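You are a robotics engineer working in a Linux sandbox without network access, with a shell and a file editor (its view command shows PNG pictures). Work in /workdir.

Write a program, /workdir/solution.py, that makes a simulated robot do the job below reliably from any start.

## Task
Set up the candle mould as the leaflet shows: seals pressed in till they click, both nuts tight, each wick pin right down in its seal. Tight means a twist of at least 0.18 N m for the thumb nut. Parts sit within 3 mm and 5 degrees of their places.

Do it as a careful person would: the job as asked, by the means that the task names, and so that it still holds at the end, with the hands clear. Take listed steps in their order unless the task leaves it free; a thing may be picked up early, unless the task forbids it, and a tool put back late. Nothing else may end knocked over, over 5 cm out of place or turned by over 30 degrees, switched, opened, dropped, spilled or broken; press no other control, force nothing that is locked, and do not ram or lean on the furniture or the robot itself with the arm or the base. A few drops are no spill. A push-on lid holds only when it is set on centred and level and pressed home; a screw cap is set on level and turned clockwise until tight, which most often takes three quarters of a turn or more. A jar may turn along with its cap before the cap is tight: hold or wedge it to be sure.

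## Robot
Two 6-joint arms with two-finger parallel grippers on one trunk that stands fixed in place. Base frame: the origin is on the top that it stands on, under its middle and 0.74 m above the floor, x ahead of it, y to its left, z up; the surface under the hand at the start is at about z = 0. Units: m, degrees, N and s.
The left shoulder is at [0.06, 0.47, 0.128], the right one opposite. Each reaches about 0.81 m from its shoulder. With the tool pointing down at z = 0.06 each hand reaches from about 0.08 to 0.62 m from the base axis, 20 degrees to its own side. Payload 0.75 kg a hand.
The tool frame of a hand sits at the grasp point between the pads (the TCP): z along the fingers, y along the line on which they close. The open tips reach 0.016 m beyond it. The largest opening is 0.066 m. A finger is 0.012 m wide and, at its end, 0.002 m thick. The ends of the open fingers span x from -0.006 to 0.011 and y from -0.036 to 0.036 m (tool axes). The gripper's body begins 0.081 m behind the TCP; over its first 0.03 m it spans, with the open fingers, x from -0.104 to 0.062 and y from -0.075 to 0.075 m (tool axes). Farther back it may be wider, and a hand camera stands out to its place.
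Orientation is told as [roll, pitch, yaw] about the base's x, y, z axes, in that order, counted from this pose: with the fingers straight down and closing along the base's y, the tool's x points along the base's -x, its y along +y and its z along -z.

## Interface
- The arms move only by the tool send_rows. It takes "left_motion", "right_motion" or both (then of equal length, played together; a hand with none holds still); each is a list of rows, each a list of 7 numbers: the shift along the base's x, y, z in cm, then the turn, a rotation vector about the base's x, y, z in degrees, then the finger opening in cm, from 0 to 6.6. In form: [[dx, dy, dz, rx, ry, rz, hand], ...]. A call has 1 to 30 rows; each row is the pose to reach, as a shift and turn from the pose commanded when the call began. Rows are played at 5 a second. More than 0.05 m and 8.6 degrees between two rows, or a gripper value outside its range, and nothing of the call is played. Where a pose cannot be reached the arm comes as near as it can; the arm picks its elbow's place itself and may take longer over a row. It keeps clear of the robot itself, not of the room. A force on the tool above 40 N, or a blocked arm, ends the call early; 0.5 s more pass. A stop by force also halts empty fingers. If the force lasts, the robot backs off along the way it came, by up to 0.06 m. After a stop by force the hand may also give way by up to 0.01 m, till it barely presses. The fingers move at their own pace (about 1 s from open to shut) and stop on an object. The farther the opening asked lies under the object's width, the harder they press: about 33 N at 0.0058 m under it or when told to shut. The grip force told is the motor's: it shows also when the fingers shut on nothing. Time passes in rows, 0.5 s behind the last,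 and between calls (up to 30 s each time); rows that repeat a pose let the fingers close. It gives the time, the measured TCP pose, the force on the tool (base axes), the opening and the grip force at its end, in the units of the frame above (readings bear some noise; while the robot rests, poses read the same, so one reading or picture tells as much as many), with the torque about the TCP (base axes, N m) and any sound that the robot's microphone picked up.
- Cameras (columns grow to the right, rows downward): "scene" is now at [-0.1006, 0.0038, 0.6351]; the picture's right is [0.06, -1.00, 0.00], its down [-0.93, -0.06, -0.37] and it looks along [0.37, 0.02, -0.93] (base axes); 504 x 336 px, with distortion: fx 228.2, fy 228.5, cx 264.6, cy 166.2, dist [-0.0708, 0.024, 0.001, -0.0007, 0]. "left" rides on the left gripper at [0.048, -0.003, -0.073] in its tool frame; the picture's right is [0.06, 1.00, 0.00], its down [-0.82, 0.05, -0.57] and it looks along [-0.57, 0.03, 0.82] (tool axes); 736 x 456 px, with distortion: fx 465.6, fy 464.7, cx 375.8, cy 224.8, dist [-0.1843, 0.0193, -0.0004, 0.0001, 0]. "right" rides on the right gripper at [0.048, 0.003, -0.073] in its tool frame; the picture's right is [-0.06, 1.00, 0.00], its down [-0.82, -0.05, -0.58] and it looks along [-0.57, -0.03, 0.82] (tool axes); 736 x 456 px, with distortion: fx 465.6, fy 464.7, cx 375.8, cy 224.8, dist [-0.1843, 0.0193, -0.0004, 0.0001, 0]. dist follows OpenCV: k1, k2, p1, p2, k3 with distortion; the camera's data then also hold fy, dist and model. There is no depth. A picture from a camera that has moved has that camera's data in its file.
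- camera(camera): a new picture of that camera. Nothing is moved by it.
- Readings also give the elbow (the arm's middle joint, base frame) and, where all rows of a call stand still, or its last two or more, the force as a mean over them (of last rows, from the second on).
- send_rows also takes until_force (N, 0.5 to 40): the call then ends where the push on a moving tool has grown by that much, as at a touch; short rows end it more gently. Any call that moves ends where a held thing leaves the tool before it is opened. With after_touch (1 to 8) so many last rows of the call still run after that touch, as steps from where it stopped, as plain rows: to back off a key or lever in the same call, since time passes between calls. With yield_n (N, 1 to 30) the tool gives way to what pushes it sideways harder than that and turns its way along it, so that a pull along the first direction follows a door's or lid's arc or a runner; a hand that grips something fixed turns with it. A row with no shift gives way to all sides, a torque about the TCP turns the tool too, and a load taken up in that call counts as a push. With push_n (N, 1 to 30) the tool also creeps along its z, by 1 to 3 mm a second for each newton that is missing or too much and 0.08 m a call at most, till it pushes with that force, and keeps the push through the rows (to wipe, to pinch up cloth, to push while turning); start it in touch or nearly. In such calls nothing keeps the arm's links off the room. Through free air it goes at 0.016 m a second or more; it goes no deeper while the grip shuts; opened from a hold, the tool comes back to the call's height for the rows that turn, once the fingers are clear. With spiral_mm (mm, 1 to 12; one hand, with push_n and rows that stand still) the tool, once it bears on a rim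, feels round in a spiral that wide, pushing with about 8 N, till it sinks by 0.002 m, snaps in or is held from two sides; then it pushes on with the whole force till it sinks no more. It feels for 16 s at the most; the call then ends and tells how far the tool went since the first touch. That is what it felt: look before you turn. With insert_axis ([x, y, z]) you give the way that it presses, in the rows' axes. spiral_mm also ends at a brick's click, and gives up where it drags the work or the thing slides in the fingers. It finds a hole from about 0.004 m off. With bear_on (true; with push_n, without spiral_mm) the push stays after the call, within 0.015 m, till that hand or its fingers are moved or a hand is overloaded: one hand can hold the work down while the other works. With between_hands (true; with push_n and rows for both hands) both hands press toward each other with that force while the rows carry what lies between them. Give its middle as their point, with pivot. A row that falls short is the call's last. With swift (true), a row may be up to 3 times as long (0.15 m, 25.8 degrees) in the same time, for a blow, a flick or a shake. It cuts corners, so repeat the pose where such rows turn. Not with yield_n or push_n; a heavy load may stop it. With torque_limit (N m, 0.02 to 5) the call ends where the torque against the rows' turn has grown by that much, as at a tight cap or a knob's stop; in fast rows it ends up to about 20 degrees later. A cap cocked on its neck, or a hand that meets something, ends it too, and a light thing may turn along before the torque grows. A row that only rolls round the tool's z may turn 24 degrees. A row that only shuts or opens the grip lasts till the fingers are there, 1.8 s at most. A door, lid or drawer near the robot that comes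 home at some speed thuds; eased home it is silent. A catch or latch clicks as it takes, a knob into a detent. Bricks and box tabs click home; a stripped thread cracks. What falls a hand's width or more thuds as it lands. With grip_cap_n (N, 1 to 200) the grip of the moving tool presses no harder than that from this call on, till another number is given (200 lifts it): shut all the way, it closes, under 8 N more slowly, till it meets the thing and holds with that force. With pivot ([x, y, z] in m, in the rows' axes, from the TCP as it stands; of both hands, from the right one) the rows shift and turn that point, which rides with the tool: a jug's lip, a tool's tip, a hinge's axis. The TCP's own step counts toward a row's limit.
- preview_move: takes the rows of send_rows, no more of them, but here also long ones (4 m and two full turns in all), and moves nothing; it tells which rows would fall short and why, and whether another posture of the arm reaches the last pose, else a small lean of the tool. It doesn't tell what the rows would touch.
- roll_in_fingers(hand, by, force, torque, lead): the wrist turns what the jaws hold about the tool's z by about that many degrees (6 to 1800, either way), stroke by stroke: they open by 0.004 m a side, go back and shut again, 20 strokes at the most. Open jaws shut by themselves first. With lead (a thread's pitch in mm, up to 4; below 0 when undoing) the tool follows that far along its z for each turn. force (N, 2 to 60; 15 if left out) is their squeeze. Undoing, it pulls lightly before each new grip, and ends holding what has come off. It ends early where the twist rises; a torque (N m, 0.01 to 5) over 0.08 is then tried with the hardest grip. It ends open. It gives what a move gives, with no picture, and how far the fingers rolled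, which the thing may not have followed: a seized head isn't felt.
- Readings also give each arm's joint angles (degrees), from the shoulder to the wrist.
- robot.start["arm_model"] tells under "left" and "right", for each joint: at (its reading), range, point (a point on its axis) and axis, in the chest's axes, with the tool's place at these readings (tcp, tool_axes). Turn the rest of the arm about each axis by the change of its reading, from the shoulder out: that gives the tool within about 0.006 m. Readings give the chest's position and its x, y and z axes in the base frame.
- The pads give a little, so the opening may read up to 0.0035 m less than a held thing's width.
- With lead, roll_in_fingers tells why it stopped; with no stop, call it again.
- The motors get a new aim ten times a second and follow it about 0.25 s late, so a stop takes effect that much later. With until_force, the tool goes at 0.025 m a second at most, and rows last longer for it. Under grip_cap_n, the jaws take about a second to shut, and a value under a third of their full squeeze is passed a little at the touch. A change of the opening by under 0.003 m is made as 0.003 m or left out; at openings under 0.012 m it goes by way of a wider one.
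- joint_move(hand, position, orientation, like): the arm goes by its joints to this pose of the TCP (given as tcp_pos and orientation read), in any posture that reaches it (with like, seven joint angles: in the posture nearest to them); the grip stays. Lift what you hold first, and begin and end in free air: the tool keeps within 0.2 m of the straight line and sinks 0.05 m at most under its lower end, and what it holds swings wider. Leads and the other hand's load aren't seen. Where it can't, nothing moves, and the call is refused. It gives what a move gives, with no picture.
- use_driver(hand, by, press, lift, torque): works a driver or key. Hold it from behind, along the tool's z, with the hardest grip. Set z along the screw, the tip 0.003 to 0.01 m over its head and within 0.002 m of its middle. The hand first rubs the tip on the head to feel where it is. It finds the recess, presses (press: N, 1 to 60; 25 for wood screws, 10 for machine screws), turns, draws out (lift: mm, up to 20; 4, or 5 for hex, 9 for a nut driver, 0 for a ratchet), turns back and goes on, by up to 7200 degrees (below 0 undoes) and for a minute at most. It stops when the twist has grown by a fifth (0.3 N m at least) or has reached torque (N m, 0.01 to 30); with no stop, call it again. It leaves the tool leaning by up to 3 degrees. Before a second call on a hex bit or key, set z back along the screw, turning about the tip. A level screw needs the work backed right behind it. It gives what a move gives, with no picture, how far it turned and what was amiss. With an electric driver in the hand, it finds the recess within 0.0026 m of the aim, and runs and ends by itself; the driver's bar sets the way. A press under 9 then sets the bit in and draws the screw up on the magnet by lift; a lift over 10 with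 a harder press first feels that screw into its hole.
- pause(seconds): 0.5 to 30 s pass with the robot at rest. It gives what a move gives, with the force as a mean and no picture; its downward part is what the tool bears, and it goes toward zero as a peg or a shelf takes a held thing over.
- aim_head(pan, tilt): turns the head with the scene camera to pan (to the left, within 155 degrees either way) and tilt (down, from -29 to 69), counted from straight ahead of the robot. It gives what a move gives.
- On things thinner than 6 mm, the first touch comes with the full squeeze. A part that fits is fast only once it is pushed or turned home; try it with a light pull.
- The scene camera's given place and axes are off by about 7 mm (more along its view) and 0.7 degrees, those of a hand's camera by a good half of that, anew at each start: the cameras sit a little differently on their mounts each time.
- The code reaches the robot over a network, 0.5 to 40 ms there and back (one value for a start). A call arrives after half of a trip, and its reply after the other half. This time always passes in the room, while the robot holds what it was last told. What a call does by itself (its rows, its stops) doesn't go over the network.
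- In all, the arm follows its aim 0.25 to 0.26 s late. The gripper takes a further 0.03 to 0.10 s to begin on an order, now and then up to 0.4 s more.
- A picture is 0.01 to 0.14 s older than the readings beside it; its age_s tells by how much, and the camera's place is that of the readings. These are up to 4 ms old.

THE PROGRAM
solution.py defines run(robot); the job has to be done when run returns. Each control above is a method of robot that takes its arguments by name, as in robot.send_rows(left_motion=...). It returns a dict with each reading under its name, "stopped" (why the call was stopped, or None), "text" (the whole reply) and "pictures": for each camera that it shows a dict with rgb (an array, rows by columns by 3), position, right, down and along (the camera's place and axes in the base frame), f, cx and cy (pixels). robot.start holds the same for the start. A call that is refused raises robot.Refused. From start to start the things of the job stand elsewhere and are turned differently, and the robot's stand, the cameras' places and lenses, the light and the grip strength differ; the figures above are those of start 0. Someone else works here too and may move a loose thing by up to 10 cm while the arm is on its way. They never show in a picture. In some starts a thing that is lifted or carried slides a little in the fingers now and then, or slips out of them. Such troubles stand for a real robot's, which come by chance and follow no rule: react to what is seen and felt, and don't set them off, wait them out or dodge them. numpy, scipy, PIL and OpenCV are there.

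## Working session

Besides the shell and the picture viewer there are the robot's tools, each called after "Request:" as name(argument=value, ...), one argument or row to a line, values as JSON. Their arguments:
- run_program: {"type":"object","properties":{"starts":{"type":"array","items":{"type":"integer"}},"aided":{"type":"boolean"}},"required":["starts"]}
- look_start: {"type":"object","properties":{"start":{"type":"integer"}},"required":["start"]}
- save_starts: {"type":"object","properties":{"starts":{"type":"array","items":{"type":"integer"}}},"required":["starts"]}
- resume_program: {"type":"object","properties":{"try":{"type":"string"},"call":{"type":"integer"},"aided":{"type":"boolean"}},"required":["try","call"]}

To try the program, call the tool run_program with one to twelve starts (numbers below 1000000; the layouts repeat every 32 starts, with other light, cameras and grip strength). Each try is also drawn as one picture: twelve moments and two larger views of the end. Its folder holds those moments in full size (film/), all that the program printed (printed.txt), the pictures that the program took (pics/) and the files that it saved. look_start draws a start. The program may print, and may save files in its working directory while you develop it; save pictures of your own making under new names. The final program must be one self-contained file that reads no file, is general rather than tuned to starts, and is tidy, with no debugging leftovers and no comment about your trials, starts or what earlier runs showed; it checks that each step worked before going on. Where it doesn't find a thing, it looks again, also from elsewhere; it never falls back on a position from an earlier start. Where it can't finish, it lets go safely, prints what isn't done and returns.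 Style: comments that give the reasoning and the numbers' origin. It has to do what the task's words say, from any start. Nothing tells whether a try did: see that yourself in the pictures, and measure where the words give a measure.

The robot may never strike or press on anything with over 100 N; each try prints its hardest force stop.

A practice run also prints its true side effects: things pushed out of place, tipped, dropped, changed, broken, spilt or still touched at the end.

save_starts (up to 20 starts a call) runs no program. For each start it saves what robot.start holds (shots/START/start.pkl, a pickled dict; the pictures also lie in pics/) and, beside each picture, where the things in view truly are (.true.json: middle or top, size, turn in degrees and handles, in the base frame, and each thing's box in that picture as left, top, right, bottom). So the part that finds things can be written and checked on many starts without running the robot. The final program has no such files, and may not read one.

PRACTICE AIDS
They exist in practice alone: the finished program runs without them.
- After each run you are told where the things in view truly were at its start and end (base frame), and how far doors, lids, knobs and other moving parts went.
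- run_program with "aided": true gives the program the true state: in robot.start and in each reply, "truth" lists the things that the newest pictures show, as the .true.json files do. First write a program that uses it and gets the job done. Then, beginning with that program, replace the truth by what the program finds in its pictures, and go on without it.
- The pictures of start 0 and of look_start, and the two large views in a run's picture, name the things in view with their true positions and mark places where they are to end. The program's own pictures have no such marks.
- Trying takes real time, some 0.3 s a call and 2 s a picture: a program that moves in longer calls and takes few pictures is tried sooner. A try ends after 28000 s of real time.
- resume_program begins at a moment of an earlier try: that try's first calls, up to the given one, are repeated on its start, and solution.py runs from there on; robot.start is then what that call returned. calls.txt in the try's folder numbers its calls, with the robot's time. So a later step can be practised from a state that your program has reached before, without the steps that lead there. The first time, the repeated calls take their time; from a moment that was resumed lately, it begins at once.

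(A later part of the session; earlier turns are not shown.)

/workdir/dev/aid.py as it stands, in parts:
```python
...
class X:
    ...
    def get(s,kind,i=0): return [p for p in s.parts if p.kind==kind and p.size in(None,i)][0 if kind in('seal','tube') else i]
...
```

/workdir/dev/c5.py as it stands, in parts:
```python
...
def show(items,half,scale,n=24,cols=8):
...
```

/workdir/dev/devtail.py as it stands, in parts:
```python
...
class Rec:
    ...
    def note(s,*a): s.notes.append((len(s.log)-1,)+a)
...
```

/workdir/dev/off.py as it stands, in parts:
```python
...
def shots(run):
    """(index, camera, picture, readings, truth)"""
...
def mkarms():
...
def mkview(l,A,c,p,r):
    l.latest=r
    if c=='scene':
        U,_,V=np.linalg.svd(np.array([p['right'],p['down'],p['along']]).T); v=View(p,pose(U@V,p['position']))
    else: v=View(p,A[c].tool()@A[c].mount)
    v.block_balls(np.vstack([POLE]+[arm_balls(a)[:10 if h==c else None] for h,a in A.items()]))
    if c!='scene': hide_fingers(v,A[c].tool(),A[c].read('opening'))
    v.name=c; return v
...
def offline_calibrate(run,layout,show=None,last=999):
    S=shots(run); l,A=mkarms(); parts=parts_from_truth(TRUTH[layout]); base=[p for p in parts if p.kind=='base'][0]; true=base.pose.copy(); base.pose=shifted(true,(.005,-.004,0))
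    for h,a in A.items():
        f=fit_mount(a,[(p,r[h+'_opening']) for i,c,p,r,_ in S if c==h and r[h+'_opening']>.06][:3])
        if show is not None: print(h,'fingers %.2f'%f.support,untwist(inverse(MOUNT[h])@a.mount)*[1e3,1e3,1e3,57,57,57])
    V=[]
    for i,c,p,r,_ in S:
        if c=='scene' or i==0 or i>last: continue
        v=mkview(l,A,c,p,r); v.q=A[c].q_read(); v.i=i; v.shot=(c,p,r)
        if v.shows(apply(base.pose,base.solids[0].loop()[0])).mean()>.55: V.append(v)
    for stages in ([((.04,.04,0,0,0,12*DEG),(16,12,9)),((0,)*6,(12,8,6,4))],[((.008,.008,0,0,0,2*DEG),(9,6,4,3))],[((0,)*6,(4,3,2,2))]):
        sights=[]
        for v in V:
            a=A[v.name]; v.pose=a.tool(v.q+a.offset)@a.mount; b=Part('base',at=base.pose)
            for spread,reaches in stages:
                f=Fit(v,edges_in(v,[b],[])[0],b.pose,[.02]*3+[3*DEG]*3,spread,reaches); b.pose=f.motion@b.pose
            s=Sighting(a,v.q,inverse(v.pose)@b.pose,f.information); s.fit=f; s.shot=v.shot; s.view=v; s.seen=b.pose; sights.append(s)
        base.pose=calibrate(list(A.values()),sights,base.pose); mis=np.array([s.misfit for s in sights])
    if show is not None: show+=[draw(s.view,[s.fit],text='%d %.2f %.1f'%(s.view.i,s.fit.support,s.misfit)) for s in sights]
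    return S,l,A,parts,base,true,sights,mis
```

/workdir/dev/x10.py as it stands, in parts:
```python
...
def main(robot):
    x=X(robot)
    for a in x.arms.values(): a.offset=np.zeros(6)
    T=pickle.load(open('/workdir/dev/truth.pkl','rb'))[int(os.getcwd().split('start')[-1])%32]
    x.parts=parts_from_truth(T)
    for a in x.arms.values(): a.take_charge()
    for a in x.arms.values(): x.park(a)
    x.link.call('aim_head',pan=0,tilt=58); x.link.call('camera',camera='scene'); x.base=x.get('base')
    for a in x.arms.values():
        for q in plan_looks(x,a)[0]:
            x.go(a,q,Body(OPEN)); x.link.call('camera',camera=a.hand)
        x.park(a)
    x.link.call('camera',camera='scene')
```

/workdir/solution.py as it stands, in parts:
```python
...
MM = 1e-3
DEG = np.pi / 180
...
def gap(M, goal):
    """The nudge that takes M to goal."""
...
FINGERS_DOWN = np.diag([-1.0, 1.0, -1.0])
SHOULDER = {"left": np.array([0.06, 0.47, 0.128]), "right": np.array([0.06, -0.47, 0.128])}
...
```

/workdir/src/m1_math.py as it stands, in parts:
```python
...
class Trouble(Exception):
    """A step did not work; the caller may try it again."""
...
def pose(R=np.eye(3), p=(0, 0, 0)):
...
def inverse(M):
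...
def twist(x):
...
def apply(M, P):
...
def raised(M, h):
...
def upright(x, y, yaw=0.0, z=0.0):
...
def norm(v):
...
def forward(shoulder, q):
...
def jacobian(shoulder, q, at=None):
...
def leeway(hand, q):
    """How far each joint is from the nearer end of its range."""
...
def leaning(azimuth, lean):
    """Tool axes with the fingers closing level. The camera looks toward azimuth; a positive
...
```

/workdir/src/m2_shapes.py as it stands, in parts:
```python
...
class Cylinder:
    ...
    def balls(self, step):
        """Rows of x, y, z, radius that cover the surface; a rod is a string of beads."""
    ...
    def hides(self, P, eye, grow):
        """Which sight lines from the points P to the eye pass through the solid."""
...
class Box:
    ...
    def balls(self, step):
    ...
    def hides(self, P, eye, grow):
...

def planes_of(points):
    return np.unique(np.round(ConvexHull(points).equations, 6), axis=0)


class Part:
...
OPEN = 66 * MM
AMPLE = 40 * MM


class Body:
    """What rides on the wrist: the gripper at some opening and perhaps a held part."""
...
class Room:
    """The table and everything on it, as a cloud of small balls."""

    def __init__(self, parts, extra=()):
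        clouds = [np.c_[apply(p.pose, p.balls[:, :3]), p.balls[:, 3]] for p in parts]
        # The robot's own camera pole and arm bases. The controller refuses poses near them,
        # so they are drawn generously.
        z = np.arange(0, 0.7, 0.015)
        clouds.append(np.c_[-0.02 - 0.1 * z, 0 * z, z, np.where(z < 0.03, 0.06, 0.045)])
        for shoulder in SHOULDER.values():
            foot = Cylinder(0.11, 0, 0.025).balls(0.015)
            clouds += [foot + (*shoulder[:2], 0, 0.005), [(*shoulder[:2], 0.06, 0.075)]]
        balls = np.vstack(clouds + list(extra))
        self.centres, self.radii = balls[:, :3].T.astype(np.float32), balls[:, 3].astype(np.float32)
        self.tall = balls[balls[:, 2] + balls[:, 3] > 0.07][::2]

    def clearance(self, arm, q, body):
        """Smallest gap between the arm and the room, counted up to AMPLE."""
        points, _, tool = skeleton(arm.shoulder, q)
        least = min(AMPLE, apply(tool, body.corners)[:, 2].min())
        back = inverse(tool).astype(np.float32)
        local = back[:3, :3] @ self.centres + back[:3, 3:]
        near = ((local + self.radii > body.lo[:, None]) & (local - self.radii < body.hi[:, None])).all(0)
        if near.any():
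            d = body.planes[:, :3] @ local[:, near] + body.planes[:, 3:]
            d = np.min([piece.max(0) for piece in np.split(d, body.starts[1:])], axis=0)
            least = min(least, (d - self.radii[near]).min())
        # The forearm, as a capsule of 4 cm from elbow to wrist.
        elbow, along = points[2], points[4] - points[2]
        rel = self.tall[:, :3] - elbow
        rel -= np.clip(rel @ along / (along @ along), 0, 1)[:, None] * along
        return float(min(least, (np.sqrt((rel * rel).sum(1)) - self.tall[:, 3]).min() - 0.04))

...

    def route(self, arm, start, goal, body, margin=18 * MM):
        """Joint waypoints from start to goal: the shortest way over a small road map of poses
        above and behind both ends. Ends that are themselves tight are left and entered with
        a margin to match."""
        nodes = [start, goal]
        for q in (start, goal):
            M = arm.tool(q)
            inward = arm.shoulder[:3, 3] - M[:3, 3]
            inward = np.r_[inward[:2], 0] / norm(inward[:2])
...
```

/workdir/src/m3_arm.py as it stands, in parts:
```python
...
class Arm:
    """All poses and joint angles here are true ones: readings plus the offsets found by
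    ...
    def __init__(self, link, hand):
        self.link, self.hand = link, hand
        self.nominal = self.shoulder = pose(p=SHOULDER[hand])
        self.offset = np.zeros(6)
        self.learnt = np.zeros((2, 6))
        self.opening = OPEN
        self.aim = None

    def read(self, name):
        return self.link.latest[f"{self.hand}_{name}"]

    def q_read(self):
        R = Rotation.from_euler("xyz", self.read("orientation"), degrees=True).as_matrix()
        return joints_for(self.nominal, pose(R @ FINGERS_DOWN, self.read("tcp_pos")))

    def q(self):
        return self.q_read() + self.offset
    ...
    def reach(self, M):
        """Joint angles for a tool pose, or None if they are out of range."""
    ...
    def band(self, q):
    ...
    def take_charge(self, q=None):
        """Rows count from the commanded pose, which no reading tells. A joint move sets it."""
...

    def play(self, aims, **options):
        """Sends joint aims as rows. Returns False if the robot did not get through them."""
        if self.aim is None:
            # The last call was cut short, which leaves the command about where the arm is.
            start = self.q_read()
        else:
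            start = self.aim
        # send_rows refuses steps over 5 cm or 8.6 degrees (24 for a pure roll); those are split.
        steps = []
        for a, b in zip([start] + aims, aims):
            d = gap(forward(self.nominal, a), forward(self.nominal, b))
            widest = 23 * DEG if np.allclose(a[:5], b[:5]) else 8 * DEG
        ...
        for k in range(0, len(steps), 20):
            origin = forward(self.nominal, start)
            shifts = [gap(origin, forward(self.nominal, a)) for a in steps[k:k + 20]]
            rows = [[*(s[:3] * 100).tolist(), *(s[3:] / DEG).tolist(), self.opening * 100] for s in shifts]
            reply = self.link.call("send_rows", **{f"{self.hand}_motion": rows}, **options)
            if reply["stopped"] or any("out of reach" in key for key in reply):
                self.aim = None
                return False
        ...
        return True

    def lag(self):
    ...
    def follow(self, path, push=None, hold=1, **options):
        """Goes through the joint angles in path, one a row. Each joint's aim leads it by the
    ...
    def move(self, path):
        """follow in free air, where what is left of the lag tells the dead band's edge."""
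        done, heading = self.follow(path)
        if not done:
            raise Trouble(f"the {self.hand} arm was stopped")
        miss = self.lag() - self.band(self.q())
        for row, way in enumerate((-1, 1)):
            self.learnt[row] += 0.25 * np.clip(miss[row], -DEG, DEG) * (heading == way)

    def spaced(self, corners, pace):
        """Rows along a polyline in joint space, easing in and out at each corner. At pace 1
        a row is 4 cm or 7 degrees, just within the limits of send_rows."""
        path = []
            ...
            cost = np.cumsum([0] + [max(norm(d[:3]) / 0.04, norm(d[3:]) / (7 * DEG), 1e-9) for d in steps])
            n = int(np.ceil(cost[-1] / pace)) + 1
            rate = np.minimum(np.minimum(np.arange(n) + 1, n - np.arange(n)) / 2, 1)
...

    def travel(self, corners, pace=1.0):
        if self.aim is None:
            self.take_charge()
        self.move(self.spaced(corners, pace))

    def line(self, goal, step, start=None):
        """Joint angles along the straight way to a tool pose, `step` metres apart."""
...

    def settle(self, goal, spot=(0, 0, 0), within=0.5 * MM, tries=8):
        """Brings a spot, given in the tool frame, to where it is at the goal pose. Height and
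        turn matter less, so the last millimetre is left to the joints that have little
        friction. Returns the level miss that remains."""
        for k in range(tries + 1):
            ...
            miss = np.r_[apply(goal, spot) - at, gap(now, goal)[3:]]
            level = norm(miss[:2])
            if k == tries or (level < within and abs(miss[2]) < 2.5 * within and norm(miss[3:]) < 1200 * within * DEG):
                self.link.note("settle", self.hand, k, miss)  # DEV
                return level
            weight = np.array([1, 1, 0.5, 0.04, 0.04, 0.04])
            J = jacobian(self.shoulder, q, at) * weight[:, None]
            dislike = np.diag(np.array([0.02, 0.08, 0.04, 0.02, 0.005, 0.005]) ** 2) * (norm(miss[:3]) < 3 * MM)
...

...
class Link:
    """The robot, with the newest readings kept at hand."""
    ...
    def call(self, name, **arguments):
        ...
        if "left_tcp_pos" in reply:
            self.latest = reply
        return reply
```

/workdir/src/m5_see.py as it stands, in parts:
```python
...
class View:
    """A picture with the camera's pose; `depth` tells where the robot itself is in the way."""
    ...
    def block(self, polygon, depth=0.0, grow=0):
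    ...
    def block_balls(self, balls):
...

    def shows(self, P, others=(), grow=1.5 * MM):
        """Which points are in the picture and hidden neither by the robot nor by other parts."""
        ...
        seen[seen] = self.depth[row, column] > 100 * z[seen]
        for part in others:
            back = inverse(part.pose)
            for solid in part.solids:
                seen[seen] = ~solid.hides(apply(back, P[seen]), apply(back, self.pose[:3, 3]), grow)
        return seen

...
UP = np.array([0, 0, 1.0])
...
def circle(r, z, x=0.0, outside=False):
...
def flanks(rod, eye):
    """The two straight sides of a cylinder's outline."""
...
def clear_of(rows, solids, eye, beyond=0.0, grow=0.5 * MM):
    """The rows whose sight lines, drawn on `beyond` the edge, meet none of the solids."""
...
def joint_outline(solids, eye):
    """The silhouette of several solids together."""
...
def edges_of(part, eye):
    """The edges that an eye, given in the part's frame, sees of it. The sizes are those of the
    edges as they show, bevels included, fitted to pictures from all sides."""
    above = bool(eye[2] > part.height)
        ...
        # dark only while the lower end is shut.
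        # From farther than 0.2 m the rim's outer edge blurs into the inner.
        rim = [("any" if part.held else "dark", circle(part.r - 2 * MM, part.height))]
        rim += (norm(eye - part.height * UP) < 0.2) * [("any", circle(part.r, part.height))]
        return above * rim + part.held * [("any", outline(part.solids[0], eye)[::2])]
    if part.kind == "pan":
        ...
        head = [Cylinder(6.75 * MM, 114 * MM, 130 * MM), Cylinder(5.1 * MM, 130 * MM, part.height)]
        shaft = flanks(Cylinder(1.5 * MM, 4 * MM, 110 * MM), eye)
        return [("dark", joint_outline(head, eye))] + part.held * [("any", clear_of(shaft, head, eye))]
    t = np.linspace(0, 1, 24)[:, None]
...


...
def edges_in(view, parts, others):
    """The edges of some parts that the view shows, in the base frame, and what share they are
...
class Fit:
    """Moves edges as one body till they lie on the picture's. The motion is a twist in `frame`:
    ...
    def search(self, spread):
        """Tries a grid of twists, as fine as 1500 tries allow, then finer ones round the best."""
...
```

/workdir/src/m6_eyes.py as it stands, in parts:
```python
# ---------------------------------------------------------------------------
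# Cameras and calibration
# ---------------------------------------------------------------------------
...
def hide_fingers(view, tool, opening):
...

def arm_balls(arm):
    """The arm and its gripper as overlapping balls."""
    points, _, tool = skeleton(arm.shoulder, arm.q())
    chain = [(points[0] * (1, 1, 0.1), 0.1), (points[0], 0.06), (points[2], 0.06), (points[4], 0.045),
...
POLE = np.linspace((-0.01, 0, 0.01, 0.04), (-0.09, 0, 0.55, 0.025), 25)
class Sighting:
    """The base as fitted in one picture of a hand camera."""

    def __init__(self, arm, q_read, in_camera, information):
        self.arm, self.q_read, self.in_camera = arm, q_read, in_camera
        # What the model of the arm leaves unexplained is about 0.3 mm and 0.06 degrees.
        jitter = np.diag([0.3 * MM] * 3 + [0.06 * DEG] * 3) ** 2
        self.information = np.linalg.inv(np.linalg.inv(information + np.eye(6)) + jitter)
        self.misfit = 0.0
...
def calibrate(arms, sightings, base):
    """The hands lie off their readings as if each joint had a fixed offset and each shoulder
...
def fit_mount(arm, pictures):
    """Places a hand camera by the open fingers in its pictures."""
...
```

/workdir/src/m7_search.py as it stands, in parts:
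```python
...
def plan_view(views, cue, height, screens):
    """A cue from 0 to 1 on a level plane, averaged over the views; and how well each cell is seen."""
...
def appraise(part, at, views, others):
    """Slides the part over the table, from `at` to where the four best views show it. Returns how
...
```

```bash
cd /workdir && cp -r src src_old2 && python3 - <<'E'
import re
def sub(f,a,b,n=1):
    s=open(f).read(); assert s.count(a)>=1,(f,a); open(f,'w').write(s.replace(a,b) if n==0 else s.replace(a,b,n))
f='src/m2_shapes.py'
sub(f,'''    def __init__(self, parts, extra=()):
''','''    def __init__(self, parts, extra=(), floor=0.0):
        """Everything below `floor` counts as solid."""
        self.floor = floor
''')
sub(f,"least = min(AMPLE, apply(tool, body.corners)[:, 2].min())","least = min(AMPLE, apply(tool, body.corners)[:, 2].min() - self.floor)")
sub(f,'''    def route(self, arm, start, goal, body, margin=18 * MM):''','''    def way_up(self, arm, q, body):
        """Joint angles a centimetre apart, from q straight up to where the arm is clear."""
        path, gaps, tool = [q], [self.clearance(arm, q, body)], arm.tool(q)
        while gaps[-1] < MARGIN and len(path) < 16:
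            q = arm.reach(raised(tool, 0.01 * len(path)))
            if q is None or np.abs(q - path[-1]).max() > 0.3:
                break
            path.append(q)
            gaps.append(self.clearance(arm, q, body))
        return path[:np.argmax(np.array(gaps) - 0.2 * MM * np.arange(len(gaps))) + 1]

    def has_space(self, part, at):
        """Whether the part would stand 3 cm from everything else, seen from above."""
        local = np.abs(apply(inverse(at), self.centres.T)[:, :2]) - np.abs(part.corners[:, :2]).max(0)
        return (local.max(1) - self.radii).min() > 0.03

    def route(self, arm, start, goal, body, margin=MARGIN):''')
sub(f,"AMPLE = 40 * MM\n","AMPLE = 40 * MM\n# On its way the arm strays from the planned path by up to a centimetre.\nMARGIN = 18 * MM\n")
sub(f,'''def planes_of(points):''','''def hidden(P, eye, parts, grow=1.5 * MM):
    """Which of the points P the parts hide from the eye."""
    gone = np.zeros(len(P), bool)
    for part in parts:
        back = inverse(part.pose)
        for solid in part.solids:
            gone[~gone] = solid.hides(apply(back, P[~gone]), apply(back, eye), grow)
    return gone


def planes_of(points):''')
f='src/m5_see.py'
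sub(f,'''    def shows(self, P, others=(), grow=1.5 * MM):''','''    def shows(self, P, others=()):''')
sub(f,'''        for part in others:
            back = inverse(part.pose)
            for solid in part.solids:
                seen[seen] = ~solid.hides(apply(back, P[seen]), apply(back, self.pose[:3, 3]), grow)
''','''        seen[seen] = ~hidden(P[seen], self.pose[:3, 3], others)
''')
sub(f,'''        # From farther than 0.2 m the rim's outer edge blurs into the inner.
        rim = [("any" if part.held else "dark", circle(part.r - 2 * MM, part.height))]
        rim += (norm(eye - part.height * UP) < 0.2) * [("any", circle(part.r, part.height))]
''','''        # From farther than 0.2 m the rim's outer edge blurs into the inner, and its glare
        # narrows the opening by a pixel.
        distance = norm(eye - part.height * UP)
        glare = 5 * MM * distance ** 2
        rim = [("any" if part.held or part.placed else "dark", circle(part.r - 2 * MM - glare, part.height))]
        rim += (distance < 0.2) * [("any", circle(part.r, part.height))]
''')
sub(f,'''        shaft = flanks(Cylinder(1.5 * MM, 4 * MM, 110 * MM), eye)
        return [("dark", joint_outline(head, eye))] + part.held * [("any", clear_of(shaft, head, eye))]''',
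'''        shaft = flanks(Cylinder(1.5 * MM, 4 * MM, 110 * MM), eye)
        return [("dark", joint_outline(head, eye))] + part.held * [("any", clear_of(shaft, head, eye))]''')
f='src/m6_eyes.py'
sub(f,'''def arm_balls(arm):
    """The arm and its gripper as overlapping balls."""
''','''def arm_balls(arm):
    """The arm and its gripper as overlapping balls; the first ten are its foot."""
''')
f='src/m3_arm.py'
sub(f,'''        self.opening = OPEN
        self.aim = None
''','''        self.opening = OPEN
        self.aim = None
        self.mount = self.mount_by_fingers = self.mount_information = None
        # The part in the fingers, the grip it was taken with, and the tool's pose in its frame.
        self.load = self.grip = self.grasp = None

    def body(self):
        if self.load:
            return Body(self.grip.width, self.load, self.grasp)
        return Body(max(self.opening, self.read("opening")))
''')
sub(f,'''    def play(self, aims, **options):''','''    def rows(self, start, aims):
        shifts = [gap(forward(self.nominal, start), forward(self.nominal, a)) for a in aims]
        return {f"{self.hand}_motion": [[*(s[:3] * 100).tolist(), *(s[3:] / DEG).tolist(), self.opening * 100]
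                                        for s in shifts]}

    def allows(self, q):
        """Asks the controller whether it would let the arm come down to q."""
        start, goal = self.q_read(), q - self.offset
        above = np.r_[goal[0], np.array([-10, 90, 0, 100]) * DEG, goal[5]]
        aims = [*np.linspace(start, above, 6)[1:], *np.linspace(above, goal, 5)[1:]]
        reply = self.link.call("preview_move", **self.rows(start if self.aim is None else self.aim, aims))
        short_rows = reply.get(f"{self.hand} hand would fall short", "").split("(")[0]
        return str(len(aims)) not in short_rows

    def play(self, aims, **options):''')
sub(f,'''            origin = forward(self.nominal, start)
            shifts = [gap(origin, forward(self.nominal, a)) for a in steps[k:k + 20]]
            rows = [[*(s[:3] * 100).tolist(), *(s[3:] / DEG).tolist(), self.opening * 100] for s in shifts]
            reply = self.link.call("send_rows", **{f"{self.hand}_motion": rows}, **options)
''','''            reply = self.link.call("send_rows", **self.rows(start, steps[k:k + 20]), **options)
''')
sub(f,'''    def travel(self, corners, pace=1.0):
        if self.aim is None:
            self.take_charge()
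        self.move(self.spaced(corners, pace))

''','')
sub(f,'''        done, heading = self.follow(path)
        if not done:
            raise Trouble(f"the {self.hand} arm was stopped")
        miss = self.lag() - self.band(self.q())
''','''        done, heading = self.follow(path)
        if not done:
            raise Trouble(f"the {self.hand} arm was stopped")
        if self.aim is None:
            self.take_charge(path[-1])
            return
        miss = self.lag() - self.band(self.q())
''')
sub(f,'''    def spaced(self, corners, pace):
        """Rows along a polyline in joint space, easing in and out at each corner. At pace 1
        a row is 4 cm or 7 degrees, just within the limits of send_rows."""''','''    def spaced(self, corners):
        """Rows along a polyline in joint space, easing in and out at each corner. A row is
        4 cm or 7 degrees, just within the limits of send_rows."""''')
sub(f,"n = int(np.ceil(cost[-1] / pace)) + 1","n = int(np.ceil(cost[-1])) + 1")
sub(f,'''    def settle(self, goal, spot=(0, 0, 0), within=0.5 * MM, tries=8):
        """Brings a spot, given in the tool frame, to where it is at the goal pose. Height and
        turn matter less, so the last millimetre is left to the joints that have little
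        friction. Returns the level miss that remains."""''','''    def settle(self, goal, spot, within=0.5 * MM, lever=0.04, tries=8):
        """Brings a spot, given in the tool frame, to where it is at the goal pose. Height
        matters less and a turn counts as at the end of the lever, so that the last millimetre
        is left to the joints that have little friction."""''')
sub(f,'''            level = norm(miss[:2])
            if k == tries or (level < within and abs(miss[2]) < 2.5 * within and norm(miss[3:]) < 1200 * within * DEG):
                self.link.note("settle", self.hand, k, miss)  # DEV
                return level
            weight = np.array([1, 1, 0.5, 0.04, 0.04, 0.04])
''','''            if k == tries or max(norm(miss[:2]), abs(miss[2]) / 2.5, norm(miss[3:]) * lever) < within:
                self.link.note("settle", self.hand, k, miss)  # DEV
                return
            weight = np.array([1, 1, 0.5, lever, lever, lever])
''')
sub(f,'''            self.latest = reply
''','''            self.latest = reply
        if reply.get("heard"):
            self.sounds.append(reply["heard"])
''')
E
cat > src/m8_bench.py <<'E'
# ---------------------------------------------------------------------------
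# Knowing the table
# ---------------------------------------------------------------------------

# A true fit has a support of 0.6 to 0.9, a chance one about 0.3.
BORNE_OUT = 0.45
# The kinds in the order in which they are searched for: the plainest first.
KINDS = ("pan", "bridge", "seal", "pin", "tube", "nut")


def sizes(*values):
    """Three lengths in millimetres and three angles in degrees, as a twist."""
    return np.array(values) * ([MM] * 3 + [DEG] * 3)


def fit_parts(view, parts, others, frame, sigma, spread, reaches=(6, 4, 3, 2)):
    """Fits parts as one body, leaving their poses as they are."""
    return Fit(view, edges_in(view, parts, others)[0], frame, sigma + 1e-6, spread, reaches)


class Bench:
    """The robot, and what it knows of the things on the table."""

    def __init__(self, robot):
        self.link = Link(robot)
        self.arms = [Arm(self.link, hand) for hand in SHOULDER]
        self.base, self.leaflet, self.block = Part("base"), Part("leaflet"), Part("block")
        self.kit = [Part(kind, size) for kind in ("seal", "tube") for size in range(3)]
        self.kit += [Part(kind) for kind in ("pan", "bridge", "nut", "nut", "pin", "pin", "pin")]
        self.head_mount, self.neighbours, self.area = np.eye(4), [], None

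    def standing(self, *but):
        return [p for p in [self.base, self.leaflet, self.block] + self.kit
                if p.pose is not None and not p.held and p not in but]

    def mould(self, *but):
        return [p for p in self.standing(*but) if p is self.base or p.placed]

    def room(self, *but, beside=None):
        """A part that has not been found may stand anywhere."""
        floor = max([p.height + 5 * MM for p in self.kit if p.pose is None], default=0)
        other = [arm_balls(arm) for arm in self.arms if beside and arm is not beside]
        return Room(self.standing(*but), self.neighbours + other, floor)

    # ----- getting about

    def drive(self, arm, goal):
        """Straight up out of a tight place, across, and straight down to the joint angles."""
        room, body = self.room(beside=arm), arm.body()
        out, down = room.way_up(arm, arm.q(), body), room.way_up(arm, goal, body)[::-1]
        corners = room.route(arm, out[-1], down[0], body)
        if corners is None:
            raise Trouble(f"the {arm.hand} arm has no clear way")
        arm.move(out[1:] + arm.spaced(corners) + down[1:])

    def park(self, arm):
        """Straight ahead of its shoulder the arm is clear of the other and of the head's view."""
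        q = arm.reach(pose(FINGERS_DOWN, (0.3, SHOULDER[arm.hand][1], 0.32)))
        if np.abs(arm.q() - q).max() > 10 * DEG:
            self.drive(arm, q)

    def go(self, arm, goal):
        for other in self.arms:
            if other is not arm:
                self.park(other)
        self.drive(arm, goal)

    # ----- looking

    def picture(self, camera):
        return self.link.call("camera", camera=camera)["pictures"][camera]

    def look(self, arm):
        view = View(self.picture(arm.hand), arm.tool() @ arm.mount)
        view.block_balls(np.vstack([POLE] + [arm_balls(a)[:10 if a is arm else None] for a in self.arms]))
        hide_fingers(view, arm.tool(), arm.read("opening"))
        view.arm, view.q_read = arm, arm.q_read()
        NOTE("view", arm.hand, view.pose, arm.tool())  # DEV
        return view

    def overview(self):
        picture = self.picture("scene")
        axes = Rotation.from_matrix(np.array([picture[name] for name in ("right", "down", "along")]).T)
        view = View(picture, pose(axes.as_matrix(), picture["position"]) @ self.head_mount, 7 * MM)
        view.block_balls(np.vstack([POLE] + [arm_balls(arm) for arm in self.arms]))
        NOTE("view", "scene", view.pose, None)  # DEV
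        return view

    def vantages(self, arm, target, distance, leans):
        """(joint angles, lean, camera place) from which the arm's camera sees the target a little
        above the middle of its picture, clear of the fingers."""
        room, found = self.room(), []
        ease = np.array([4, 5, 15, 30, 10, 8]) * DEG
        for azimuth, lean in itertools.product(range(0, 360, 20), leans):
            R = leaning(azimuth * DEG, lean * DEG)
            tool = pose(R, target - apply(pose(R) @ arm.mount, distance * np.array([0, -0.15, 1])))
            q, eye = arm.reach(tool), apply(tool, arm.mount[:3, 3])
            if (q is not None and (leeway(arm.hand, q) > ease).all() and room.clearance(arm, q, Body(OPEN)) > 0.025
                    and not hidden(target[None], eye, [self.leaflet]).any()):
                found.append((q, lean, eye))
        return found

    def look_at(self, target, distance, leans, dislike=lambda lean, eye: 0):
        """Takes an empty hand to the vantage that is least disliked and least far to go."""
        options = [(dislike(lean, eye) + 0.3 * norm(q - arm.q()), arm, q)
                   for arm in self.arms if not arm.load for q, lean, eye in self.vantages(arm, target, distance, leans)]
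        if not options:
            return None
        _, arm, q = min(options, key=lambda option: option[0])
        arm.opening = OPEN
        self.go(arm, q)
        return self.look(arm)

    # ----- the first survey

    def find_from_head(self, part):
        """For the big things. The head is turned only if they don't show."""
        for arm in self.arms:
            self.park(arm)
        for pan, tilt in ((0, 58), (15, 50), (-15, 50), (0, 66)):
            self.link.call("aim_head", pan=pan, tilt=tilt)
            view, trial = self.overview(), Part(part.kind)
            view.slack = 12 * MM
            search([trial], [view], [], np.abs(TABLE[..., 1]) < 0.4, 0)
            if trial.pose is not None:
                return trial.pose
        raise Trouble(f"the {part.name} is not to be seen")

    def calibration_poses(self, arm):
        """Vantages on the base, each chosen to tell most about the errors that those before it
        leave open (the joints' offsets and the base's place)."""
        target = apply(self.base.pose, (0, 0, 0.03))
        options = [q for distance in (0.24, 0.3) for q, _, _ in self.vantages(arm, target, distance, range(-60, 21, 15))]
        noise = sizes(0.5, 0.5, 0.5, 0.15, 0.15, 0.15)[:, None]
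        rows = [np.c_[jacobian(arm.shoulder, q, target), np.eye(6)[:, [0, 1, 5]]] / noise for q in options]
        known = np.diag(np.array([2 * DEG] * 6 + [0.01, 0.01, 2 * DEG]) ** -2)
        while options:
            k = int(np.argmax([np.linalg.slogdet(known + J.T @ J)[1] for J in rows]))
            known = known + rows[k].T @ rows.pop(k)
            yield options.pop(k)

    def calibrate_on(self, views):
        """Fits the base in each view, first from afar (the hands may be 4 cm and 12 degrees off
        their readings), then closely. Returns the sightings that agree."""
        passes = ([(sizes(40, 40, 0, 0, 0, 12), (16, 12, 9)), (np.zeros(6), (12, 8, 6, 4))],
                  [(sizes(8, 8, 0, 0, 0, 2), (9, 6, 4, 3))], [(np.zeros(6), (4, 3, 2, 2))])
        for stages in passes:
            sightings = []
            for view in views:
                seen = copy.copy(self.base)
                for spread, reaches in stages:
                    fit = fit_parts(view, [seen], [], seen.pose, sizes(20, 20, 20, 3, 3, 3), spread, reaches)
                    seen.pose = fit.motion @ seen.pose
                if fit.count > 60:
                    sightings.append(Sighting(view.arm, view.q_read, inverse(view.pose) @ seen.pose, fit))
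            self.base.pose = calibrate(self.arms, sightings, self.base.pose)
            for view in views:
                view.pose = view.arm.tool(view.q_read + view.arm.offset) @ view.arm.mount
        NOTE("calibration", [(s.arm.hand, s.misfit, s.support) for s in sightings], [(a.offset, a.shoulder, a.mount) for a in self.arms], self.base.pose)  # DEV
        return [s for s in sightings if s.misfit < 2.5 and s.support > BORNE_OUT]

    def calibrate_arms(self):
        """Five good views an arm put the hands within about 0.5 mm and 0.15 degrees."""
        views, agreeing, poses = [], [], {arm: self.calibration_poses(arm) for arm in self.arms}
        for _ in range(4):
            lacking = {arm: 5 - sum(s.arm is arm for s in agreeing) for arm in self.arms}
            if max(lacking.values()) <= 0:
                return views
            for arm in self.arms:
                for q in itertools.islice(poses[arm], max(lacking[arm], 0)):
                    self.go(arm, q)
                    views.append(self.look(arm))
            agreeing = self.calibrate_on(views)
        if min(sum(s.arm is arm for s in agreeing) for arm in self.arms) < 4:
            raise Trouble("the views of the base do not agree")
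        return views

    def survey(self):
        start = self.link.latest
        for arm in self.arms:
            arm.take_charge()
        for arm in self.arms:
            self.park(arm)
            fit_mount(arm, [(start["pictures"][arm.hand], start[f"{arm.hand}_opening"]),
                            (self.picture(arm.hand), arm.read("opening"))])
        self.leaflet.pose = self.find_from_head(self.leaflet)
        self.base.pose = self.find_from_head(self.base)
        # The kit is laid out within half a metre of the base. Beyond that, on the right, stands
        # other work, which is kept clear of as a block 11 cm high.
        x, y = self.base.pose[:2, 3]
        self.area = (np.abs(TABLE[..., 0] - x) < 0.36) & (np.abs(TABLE[..., 1] - y) < 0.53)
        self.neighbours = [Box((-200, 300), (-800, -515), (0, 110)).balls(0.02) + (x, y, 0, 0)]
        views = self.calibrate_arms()

        # The base, now well known, shows how the head's camera sits on its mount.
        for arm in self.arms:
            self.park(arm)
        view = self.overview()
        fit = fit_parts(view, [self.base], [], view.pose, sizes(7, 7, 12, 0.7, 0.7, 0.7), sizes(25, 25, 0, 0, 0, 0))
        if fit.support > BORNE_OUT:
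            self.head_mount = inverse(twist(fit.x))
            view.pose = view.pose @ self.head_mount
            self.leaflet.pose = fit.motion @ self.leaflet.pose if False else appraise(self.leaflet, self.leaflet.pose, [view], [])[2]
        self.find(self.kit, views + [view], self.area)

        # The pins' block is the colour of the table; it lies under them.
        pins = np.array([p.pose[:2, 3] for p in self.kit if p.kind == "pin"])
        along = np.linalg.svd(pins - pins.mean(0))[2][0]
        self.block.pose = upright(*pins.mean(0), np.arctan2(along[1], along[0]))

    # ----- finding things

    def blind_spot(self, views, area, visited):
        """The middle of the largest part of the area that no view shows well."""
        behind = apply(inverse(self.leaflet.pose), TABLE)
        area = area & ((behind[..., 1] < -0.02) | (np.abs(behind[..., 0]) > 0.22))
        for foot in (*SHOULDER.values(), (-0.12, 0)):
            area = area & (np.linalg.norm(TABLE[..., :2] - foot[:2], axis=2) > 0.13)
        lack = cv2.blur(area * np.exp(-2 * plan_view(views, "red", 0.04, [self.leaflet])[1]), (61, 61)) * area
        for spot in visited:
            lack *= np.linalg.norm(TABLE - spot * (1, 1, 0), axis=2) > 0.1
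        return TABLE[np.unravel_index(lack.argmax(), lack.shape)] + 0.04 * UP

    def find(self, parts, views, area):
        """Searches the views, and looks at likely and ill-seen places till the parts are found."""
        visited = []
        while True:
            hints = []
            for kind in KINDS:
                wanted = [p for p in parts if p.kind == kind and p.pose is None]
                if wanted:
                    hints += search(wanted, views, self.standing(), area, 0.5)
            missing = [p.name for p in parts if p.pose is None]
            NOTE("find", missing, hints, [(p.name, p.pose) for p in self.standing()])  # DEV
            if not missing:
                return
            if len(visited) == 14:
                raise Trouble(f"not found: {', '.join(missing)}")
            hints = [h for h in hints if all(norm(h - spot) > 0.04 for spot in visited)]
            visited.append(hints[0] if hints else self.blind_spot(views, area, visited))
            # At a lean of -35 degrees the camera looks straight down.
            view = self.look_at(visited[-1], 0.36, range(-55, 6, 10), lambda lean, eye: abs(lean + 30) / 15)
            views = views + [view] * (view is not None)

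    def find_again(self, part, last):
        """Only new pictures count for a thing that has been moved or dropped."""
        part.pose = None
        for arm in self.arms:
            self.park(arm)
        views = [self.overview(), self.look_at(last * (1, 1, 0), 0.36, range(-55, 6, 10), lambda lean, eye: abs(lean + 30) / 15)]
        near = np.linalg.norm(TABLE[..., :2] - last[:2], axis=2) < 0.15
        self.find([part], [view for view in views if view], self.area | near)

    def shift_mould(self, motion):
        for part in self.mould():
            part.pose = motion @ part.pose

    def view_mould(self, but=None, apart_from=None):
        """Looks at the mould broadside from 0.26 m and brings its place up to date. Returns the view
        and how it shows the mould displaced, or None if it doesn't show it there."""
        def dislike(lean, eye):
            side = apply(inverse(self.base.pose), eye)
            again = 0 if apart_from is None else 3 * (norm(eye - apart_from.pose[:3, 3]) < 0.1)
            return abs(lean - 5) / 20 + 2 * abs(side[0]) / norm(side[:2]) + again

        height = max(p.pose[2, 3] + p.height * (p is not self.base) for p in self.mould())
        view = self.look_at(apply(self.base.pose, (0, 0, height / 2)), 0.26 + height / 3, range(-25, 26, 10), dislike)
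        if view is None:
            raise Trouble("no hand can look at the mould")
        fit = fit_parts(view, self.mould(but), self.standing(), self.base.pose, sizes(5, 5, 1, 0.1, 0.1, 3),
                        sizes(10, 10, 0, 0, 0, 4))
        NOTE("mould", fit.x, fit.support, fit.count)  # DEV
        if fit.support < BORNE_OUT:
            return view, None
        # A shift under a millimetre is more likely the arm's error than the mould's.
        share = 1 if norm(fit.x[:2]) + 0.1 * abs(fit.x[5]) > 1.2 * MM else 0.3
        moved = self.base.pose @ twist(share * fit.x * (1, 1, 0, 0, 0, 1)) @ inverse(self.base.pose)
        self.shift_mould(moved)
        return view, fit.motion @ inverse(moved)

    def find_mould(self):
        found = self.find_from_head(self.base)
        self.shift_mould(found @ inverse(self.base.pose))
        if self.view_mould()[1] is None:
            raise Trouble("the mould is not where the head's camera showed it")
E
python3 - <<'E'
def sub(f,a,b):
    s=open(f).read(); assert s.count(a)>=1,(f,a); open(f,'w').write(s.replace(a,b,1))
sub('/workdir/src/m8_bench.py',"fit.motion @ self.leaflet.pose if False else ","")
f='/workdir/src/m6_eyes.py'
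sub(f,'''    def __init__(self, arm, q_read, in_camera, information):
        self.arm, self.q_read, self.in_camera = arm, q_read, in_camera''','''    def __init__(self, arm, q_read, in_camera, fit):
        self.arm, self.q_read, self.in_camera, self.support = arm, q_read, in_camera, fit.support''')
sub(f,"np.linalg.inv(information + np.eye(6))","np.linalg.inv(fit.information + np.eye(6))")
sub('/workdir/dev/off.py',"inverse(v.pose)@b.pose,f.information)","inverse(v.pose)@b.pose,f)")
E
cd dev && cat > h4.py <<'E'
from off import *
for s in (0,1,4,7,8,12,14,20,25,30):
    S=shots(f'020_start{s}'); l,A=mkarms()
    for h,a in A.items():
        o=[]
        for i,c,p,r,_ in [x for x in S if x[1]==h][:5]:
            f=fit_mount(a,[(p,r[h+'_opening'])]); o.append((f.support,*(f.x[:3]/MM)))
        o=np.array(o); print(s,h,o[:,0],'spread mm',o[:,1:].std(0),'mean',o[:,1:].mean(0))
E
python3 h4.py
```

```text
0 left [0.94 0.96 0.97 0.84 0.85] spread mm [0.03 0.02 0.01] mean [-2.08 -0.49  2.65]
0 right [0.99 0.98 0.87 0.95 0.47] spread mm [0.18 2.57 2.65] mean [ 0.91  0.66 -0.1 ]
1 left [0.97 0.92 0.97 0.95 0.95] spread mm [0.05 0.02 0.02] mean [-1.43 -3.23  3.5 ]
1 right [0.96 0.95 0.87 0.82 0.9 ] spread mm [0.07 0.02 0.02] mean [-4.09 -2.39 -2.34]
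4 left [0.92 0.94 0.92 0.93 0.94] spread mm [0.02 0.02 0.01] mean [-1.12 -3.72 -6.86]
4 right [0.95 0.98 0.85 0.79 0.93] spread mm [0.05 0.02 0.03] mean [-1.89 -1.91  0.56]
7 left [0.99 0.96 0.95 0.92 0.95] spread mm [0.01 0.   0.01] mean [-0.08  0.42  1.28]
7 right [0.88 0.86 0.84 0.75 0.77] spread mm [0.03 0.02 0.02] mean [ 0.51  4.72 -9.48]
8 left [0.94 0.94 1.   0.91 0.98] spread mm [0.02 0.01 0.01] mean [-1.69 -3.19  0.65]
8 right [0.93 0.92 0.88 0.77 0.9 ] spread mm [0.05 0.02 0.01] mean [ 3.46  0.57 -6.08]
12 left [0.94 0.96 0.91 0.93 0.95] spread mm [0.03 0.02 0.02] mean [-0.09 -0.18  4.44]
12 right [0.99 0.97 0.86 0.8  0.93] spread mm [0.02 0.01 0.02] mean [-0.29  1.82  8.57]
14 left [0.96 0.97 0.98 0.96 0.95] spread mm [0.01 0.02 0.01] mean [0.29 1.02 7.34]
14 right [0.99 0.99 0.91 0.52 0.96] spread mm [0.22 2.05 2.08] mean [ 1.01 -2.58 -0.35]
20 left [0.96 0.93 0.94 0.94 0.98] spread mm [0.03 0.01 0.01] mean [-0.29  0.77  4.82]
20 right [0.96 0.96 0.91 0.8  0.94] spread mm [0.05 0.03 0.02] mean [ 0.37 -0.9  -2.45]
25 left [0.95 0.96 0.97 0.9  0.94] spread mm [0.03 0.01 0.01] mean [-2.85  1.73 -3.01]
25 right [0.99 0.98 0.92 0.81 0.85] spread mm [0.04 0.02 0.03] mean [-0.23  4.26  6.43]
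30 left [0.96 0.92 0.99 0.9  0.96] spread mm [0.03 0.02 0.01] mean [-0.95  1.27  2.1 ]
30 right [0.98 0.99 0.87 0.81 0.96] spread mm [0.02 0.01 0.01] mean [ 0.66 -1.84 -2.19]
```

```bash
cd /workdir && cut -c1-220 runs/017_start3/printed.txt | tail -60; ls runs/017_start3; cat dev/x6.py | tail -20
```

```text
   roll -1.953073321514933 tz [-0.07, 0.06, 0.03] 0.0262 556.8 None
   roll 152.01872359346777 tz [0.01, 0.05, 0.09] 0.0262 558.8 None
   truth thumb nut [0.432, -0.175, 0.008] yaw 72.0 tilt 0 [0.0, 0.016] {}
   truth thumb nut [0.305, -0.128, 0.149] yaw 39.0 tilt 0 [0.141, 0.157] {}
   shut miss [ 0.29 -1.07 -0.08] [ 0.01  0.03 -0.01] F [1.4, 1.4, 6.2] open 0.0263 32.3 t 565.8
   roll -1.5066233505748117 tz [0.02, 0.19, 0.03] 0.0263 568.1 None
   roll 152.76080882095067 tz [0.22, -0.08, 0.04] 0.0263 570.6 None
   truth thumb nut [0.432, -0.175, 0.008] yaw 72.0 tilt 0 [0.0, 0.016] {}
   truth thumb nut [0.305, -0.128, 0.148] yaw 93.0 tilt 0 [0.14, 0.156] {}
   shut miss [ 0.58 -0.76 -1.11] [-0.26  0.1  -0.21] F [3.4, 4.2, -0.4] open 0.0268 33.6 t 577.6
   roll -1.7020093740269253 tz [0.29, -0.25, 0.02] 0.0268 580.0 None
   roll 152.03457999483305 tz [0.21, 0.0, 0.07] 0.0263 582.7 None
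   truth thumb nut [0.432, -0.175, 0.008] yaw 72.0 tilt 0 [0.0, 0.016] {}
   truth thumb nut [0.304, -0.128, 0.147] yaw 154.0 tilt 0 [0.139, 0.155] {}
   shut miss [ 0.08 -0.87 -0.44] [-0.12  0.07 -0.2 ] F [0.9, -0.3, -2.3] open 0.0268 33.3 t 591.5
  [41] send_rows {'stopped': 'stopped in row 5 (right hand): the torque grew by the amount asked; the commanded pose is now the measured one', 'stopped in row 5 (right hand)': 'the torque grew by the amount asked; the co
   roll -81.08112412482417 tz [-0.27, -0.07, -0.04] 0.0268 593.5 stopped in row 5 (right hand): the torque grew by the amount asked; the commanded pose is now the measured one
   truth thumb nut [0.432, -0.175, 0.008] yaw 72.0 tilt 0 [0.0, 0.016] {}
   truth thumb nut [0.304, -0.128, 0.147] yaw 102.0 tilt 0 [0.139, 0.155] {}
   step -79.1 tz [0.02, -0.09, 0.1] None
   step -75.9 tz [0.17, -0.25, 0.09] None
   step -73.0 tz [0.08, 0.22, 0.08] None
   step -70.2 tz [0.15, -0.19, 0.09] None
   step -68.5 tz [-0.06, 0.21, 0.39] None
   step -64.4 tz [0.08, -0.08, 0.14] None
   truth thumb nut [0.432, -0.175, 0.008] yaw 72.0 tilt 0 [0.0, 0.016] {}
   truth thumb nut [0.304, -0.128, 0.146] yaw 91.0 tilt 0 [0.138, 0.154] {}
   step -61.5 tz [0.22, 0.07, 0.17] None
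   step -58.9 tz [0.07, -0.25, 0.26] None
   step -56.4 tz [0.15, 0.11, 0.36] None
   step -53.7 tz [0.07, 0.08, 0.39] None
   step -49.0 tz [0.05, -0.01, 0.13] None
   step -47.0 tz [0.23, 0.05, 0.26] None
   truth thumb nut [0.432, -0.175, 0.008] yaw 72.0 tilt 0 [0.0, 0.016] {}
   truth thumb nut [0.305, -0.128, 0.146] yaw 91.0 tilt 0 [0.138, 0.154] {}
   step -42.8 tz [0.1, -0.08, 0.08] None
   step -40.1 tz [0.27, 0.19, 0.16] None
   step -37.6 tz [0.25, 0.16, 0.26] None
   step -34.2 tz [0.14, 0.2, 0.26] None
   step -33.0 tz [-0.35, 0.32, 0.44] None
   step -30.1 tz [-0.47, 0.27, 0.55] None
   truth thumb nut [0.432, -0.175, 0.008] yaw 72.0 tilt 0 [0.0, 0.016] {}
   truth thumb nut [0.306, -0.128, 0.146] yaw 91.0 tilt 0 [0.138, 0.154] {}
   step -27.9 tz [-0.4, 0.1, 0.66] None
   step -25.3 tz [-0.18, 0.38, 0.72] None
   step -22.7 tz [0.18, -0.14, 0.77] None
   step -16.0 tz [0.05, -0.1, 0.16] None
   step -13.4 tz [0.18, 0.15, 0.22] None
   step -10.2 tz [0.23, 0.15, 0.25] None
   truth thumb nut [0.432, -0.175, 0.008] yaw 72.0 tilt 0 [0.0, 0.016] {}
   truth thumb nut [0.308, -0.128, 0.147] yaw 91.0 tilt 1 [0.139, 0.155] {}
   step -9.8 tz [0.37, 0.07, 0.62] None
   step -8.2 tz [0.42, 0.11, 0.87] None
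   step -0.9 tz [0.13, 0.03, 0.19] None
   step 2.2 tz [-0.28, 0.01, 0.19] None
   step 4.5 tz [-0.08, 0.24, 0.24] None
   step 6.0 tz [0.22, -0.12, 0.55] None
   truth thumb nut [0.432, -0.175, 0.008] yaw 72.0 tilt 0 [0.0, 0.016] {}
   truth thumb nut [0.313, -0.128, 0.148] yaw 91.0 tilt 3 [0.139, 0.157] {}
real 207 cpu 2 calls 78
calls.txt
film
film.png
log.pkl
notes.pkl
pics
printed.txt
solution.py
def main(robot):
    if 'left_tcp_pos' not in robot.start: robot.start=robot.pause(seconds=.5)
    x=X(robot)
    for i in(0,1,2):
        for k in('seal','tube'): x.get(k,i).pose=x.seat(k,i)
    for k in('pan','bridge'): x.get(k).pose=x.seat(k)
    for a in x.arms.values(): a.opening=a.read('opening'); a.take_charge()
    part=x.get('nut',1); a,B,G=x.fetch(part,x.seat('nut',1)); tip=apply(inverse(G),(0,0,0))
    M=raised(B.tool,17*MM); a.glide(M,4*MM); a.settle(M,tip,.4*MM); x.say(a,'above',B.tool); x.truth('thumb',a.hand)
    M=raised(B.tool,9*MM); a.follow(a.line(M,2*MM)); x.say(a,'down',B.tool); x.truth('thumb',a.hand)
    q=a.q(); t=jacobian(a.hand,q)[:3].T@[0,0,-2]; a.follow([q]*2,[t]*2); x.say(a,'press',B.tool); x.truth('thumb',a.hand)
    for by in(180,360,720,1800):
        r=x.link.call('roll_in_fingers',hand=a.hand,by=by,force=15,torque=.25,lead=1.25); x.say(a,'rolled',B.tool); x.truth('thumb',a.hand)
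    print(r['text'])
```

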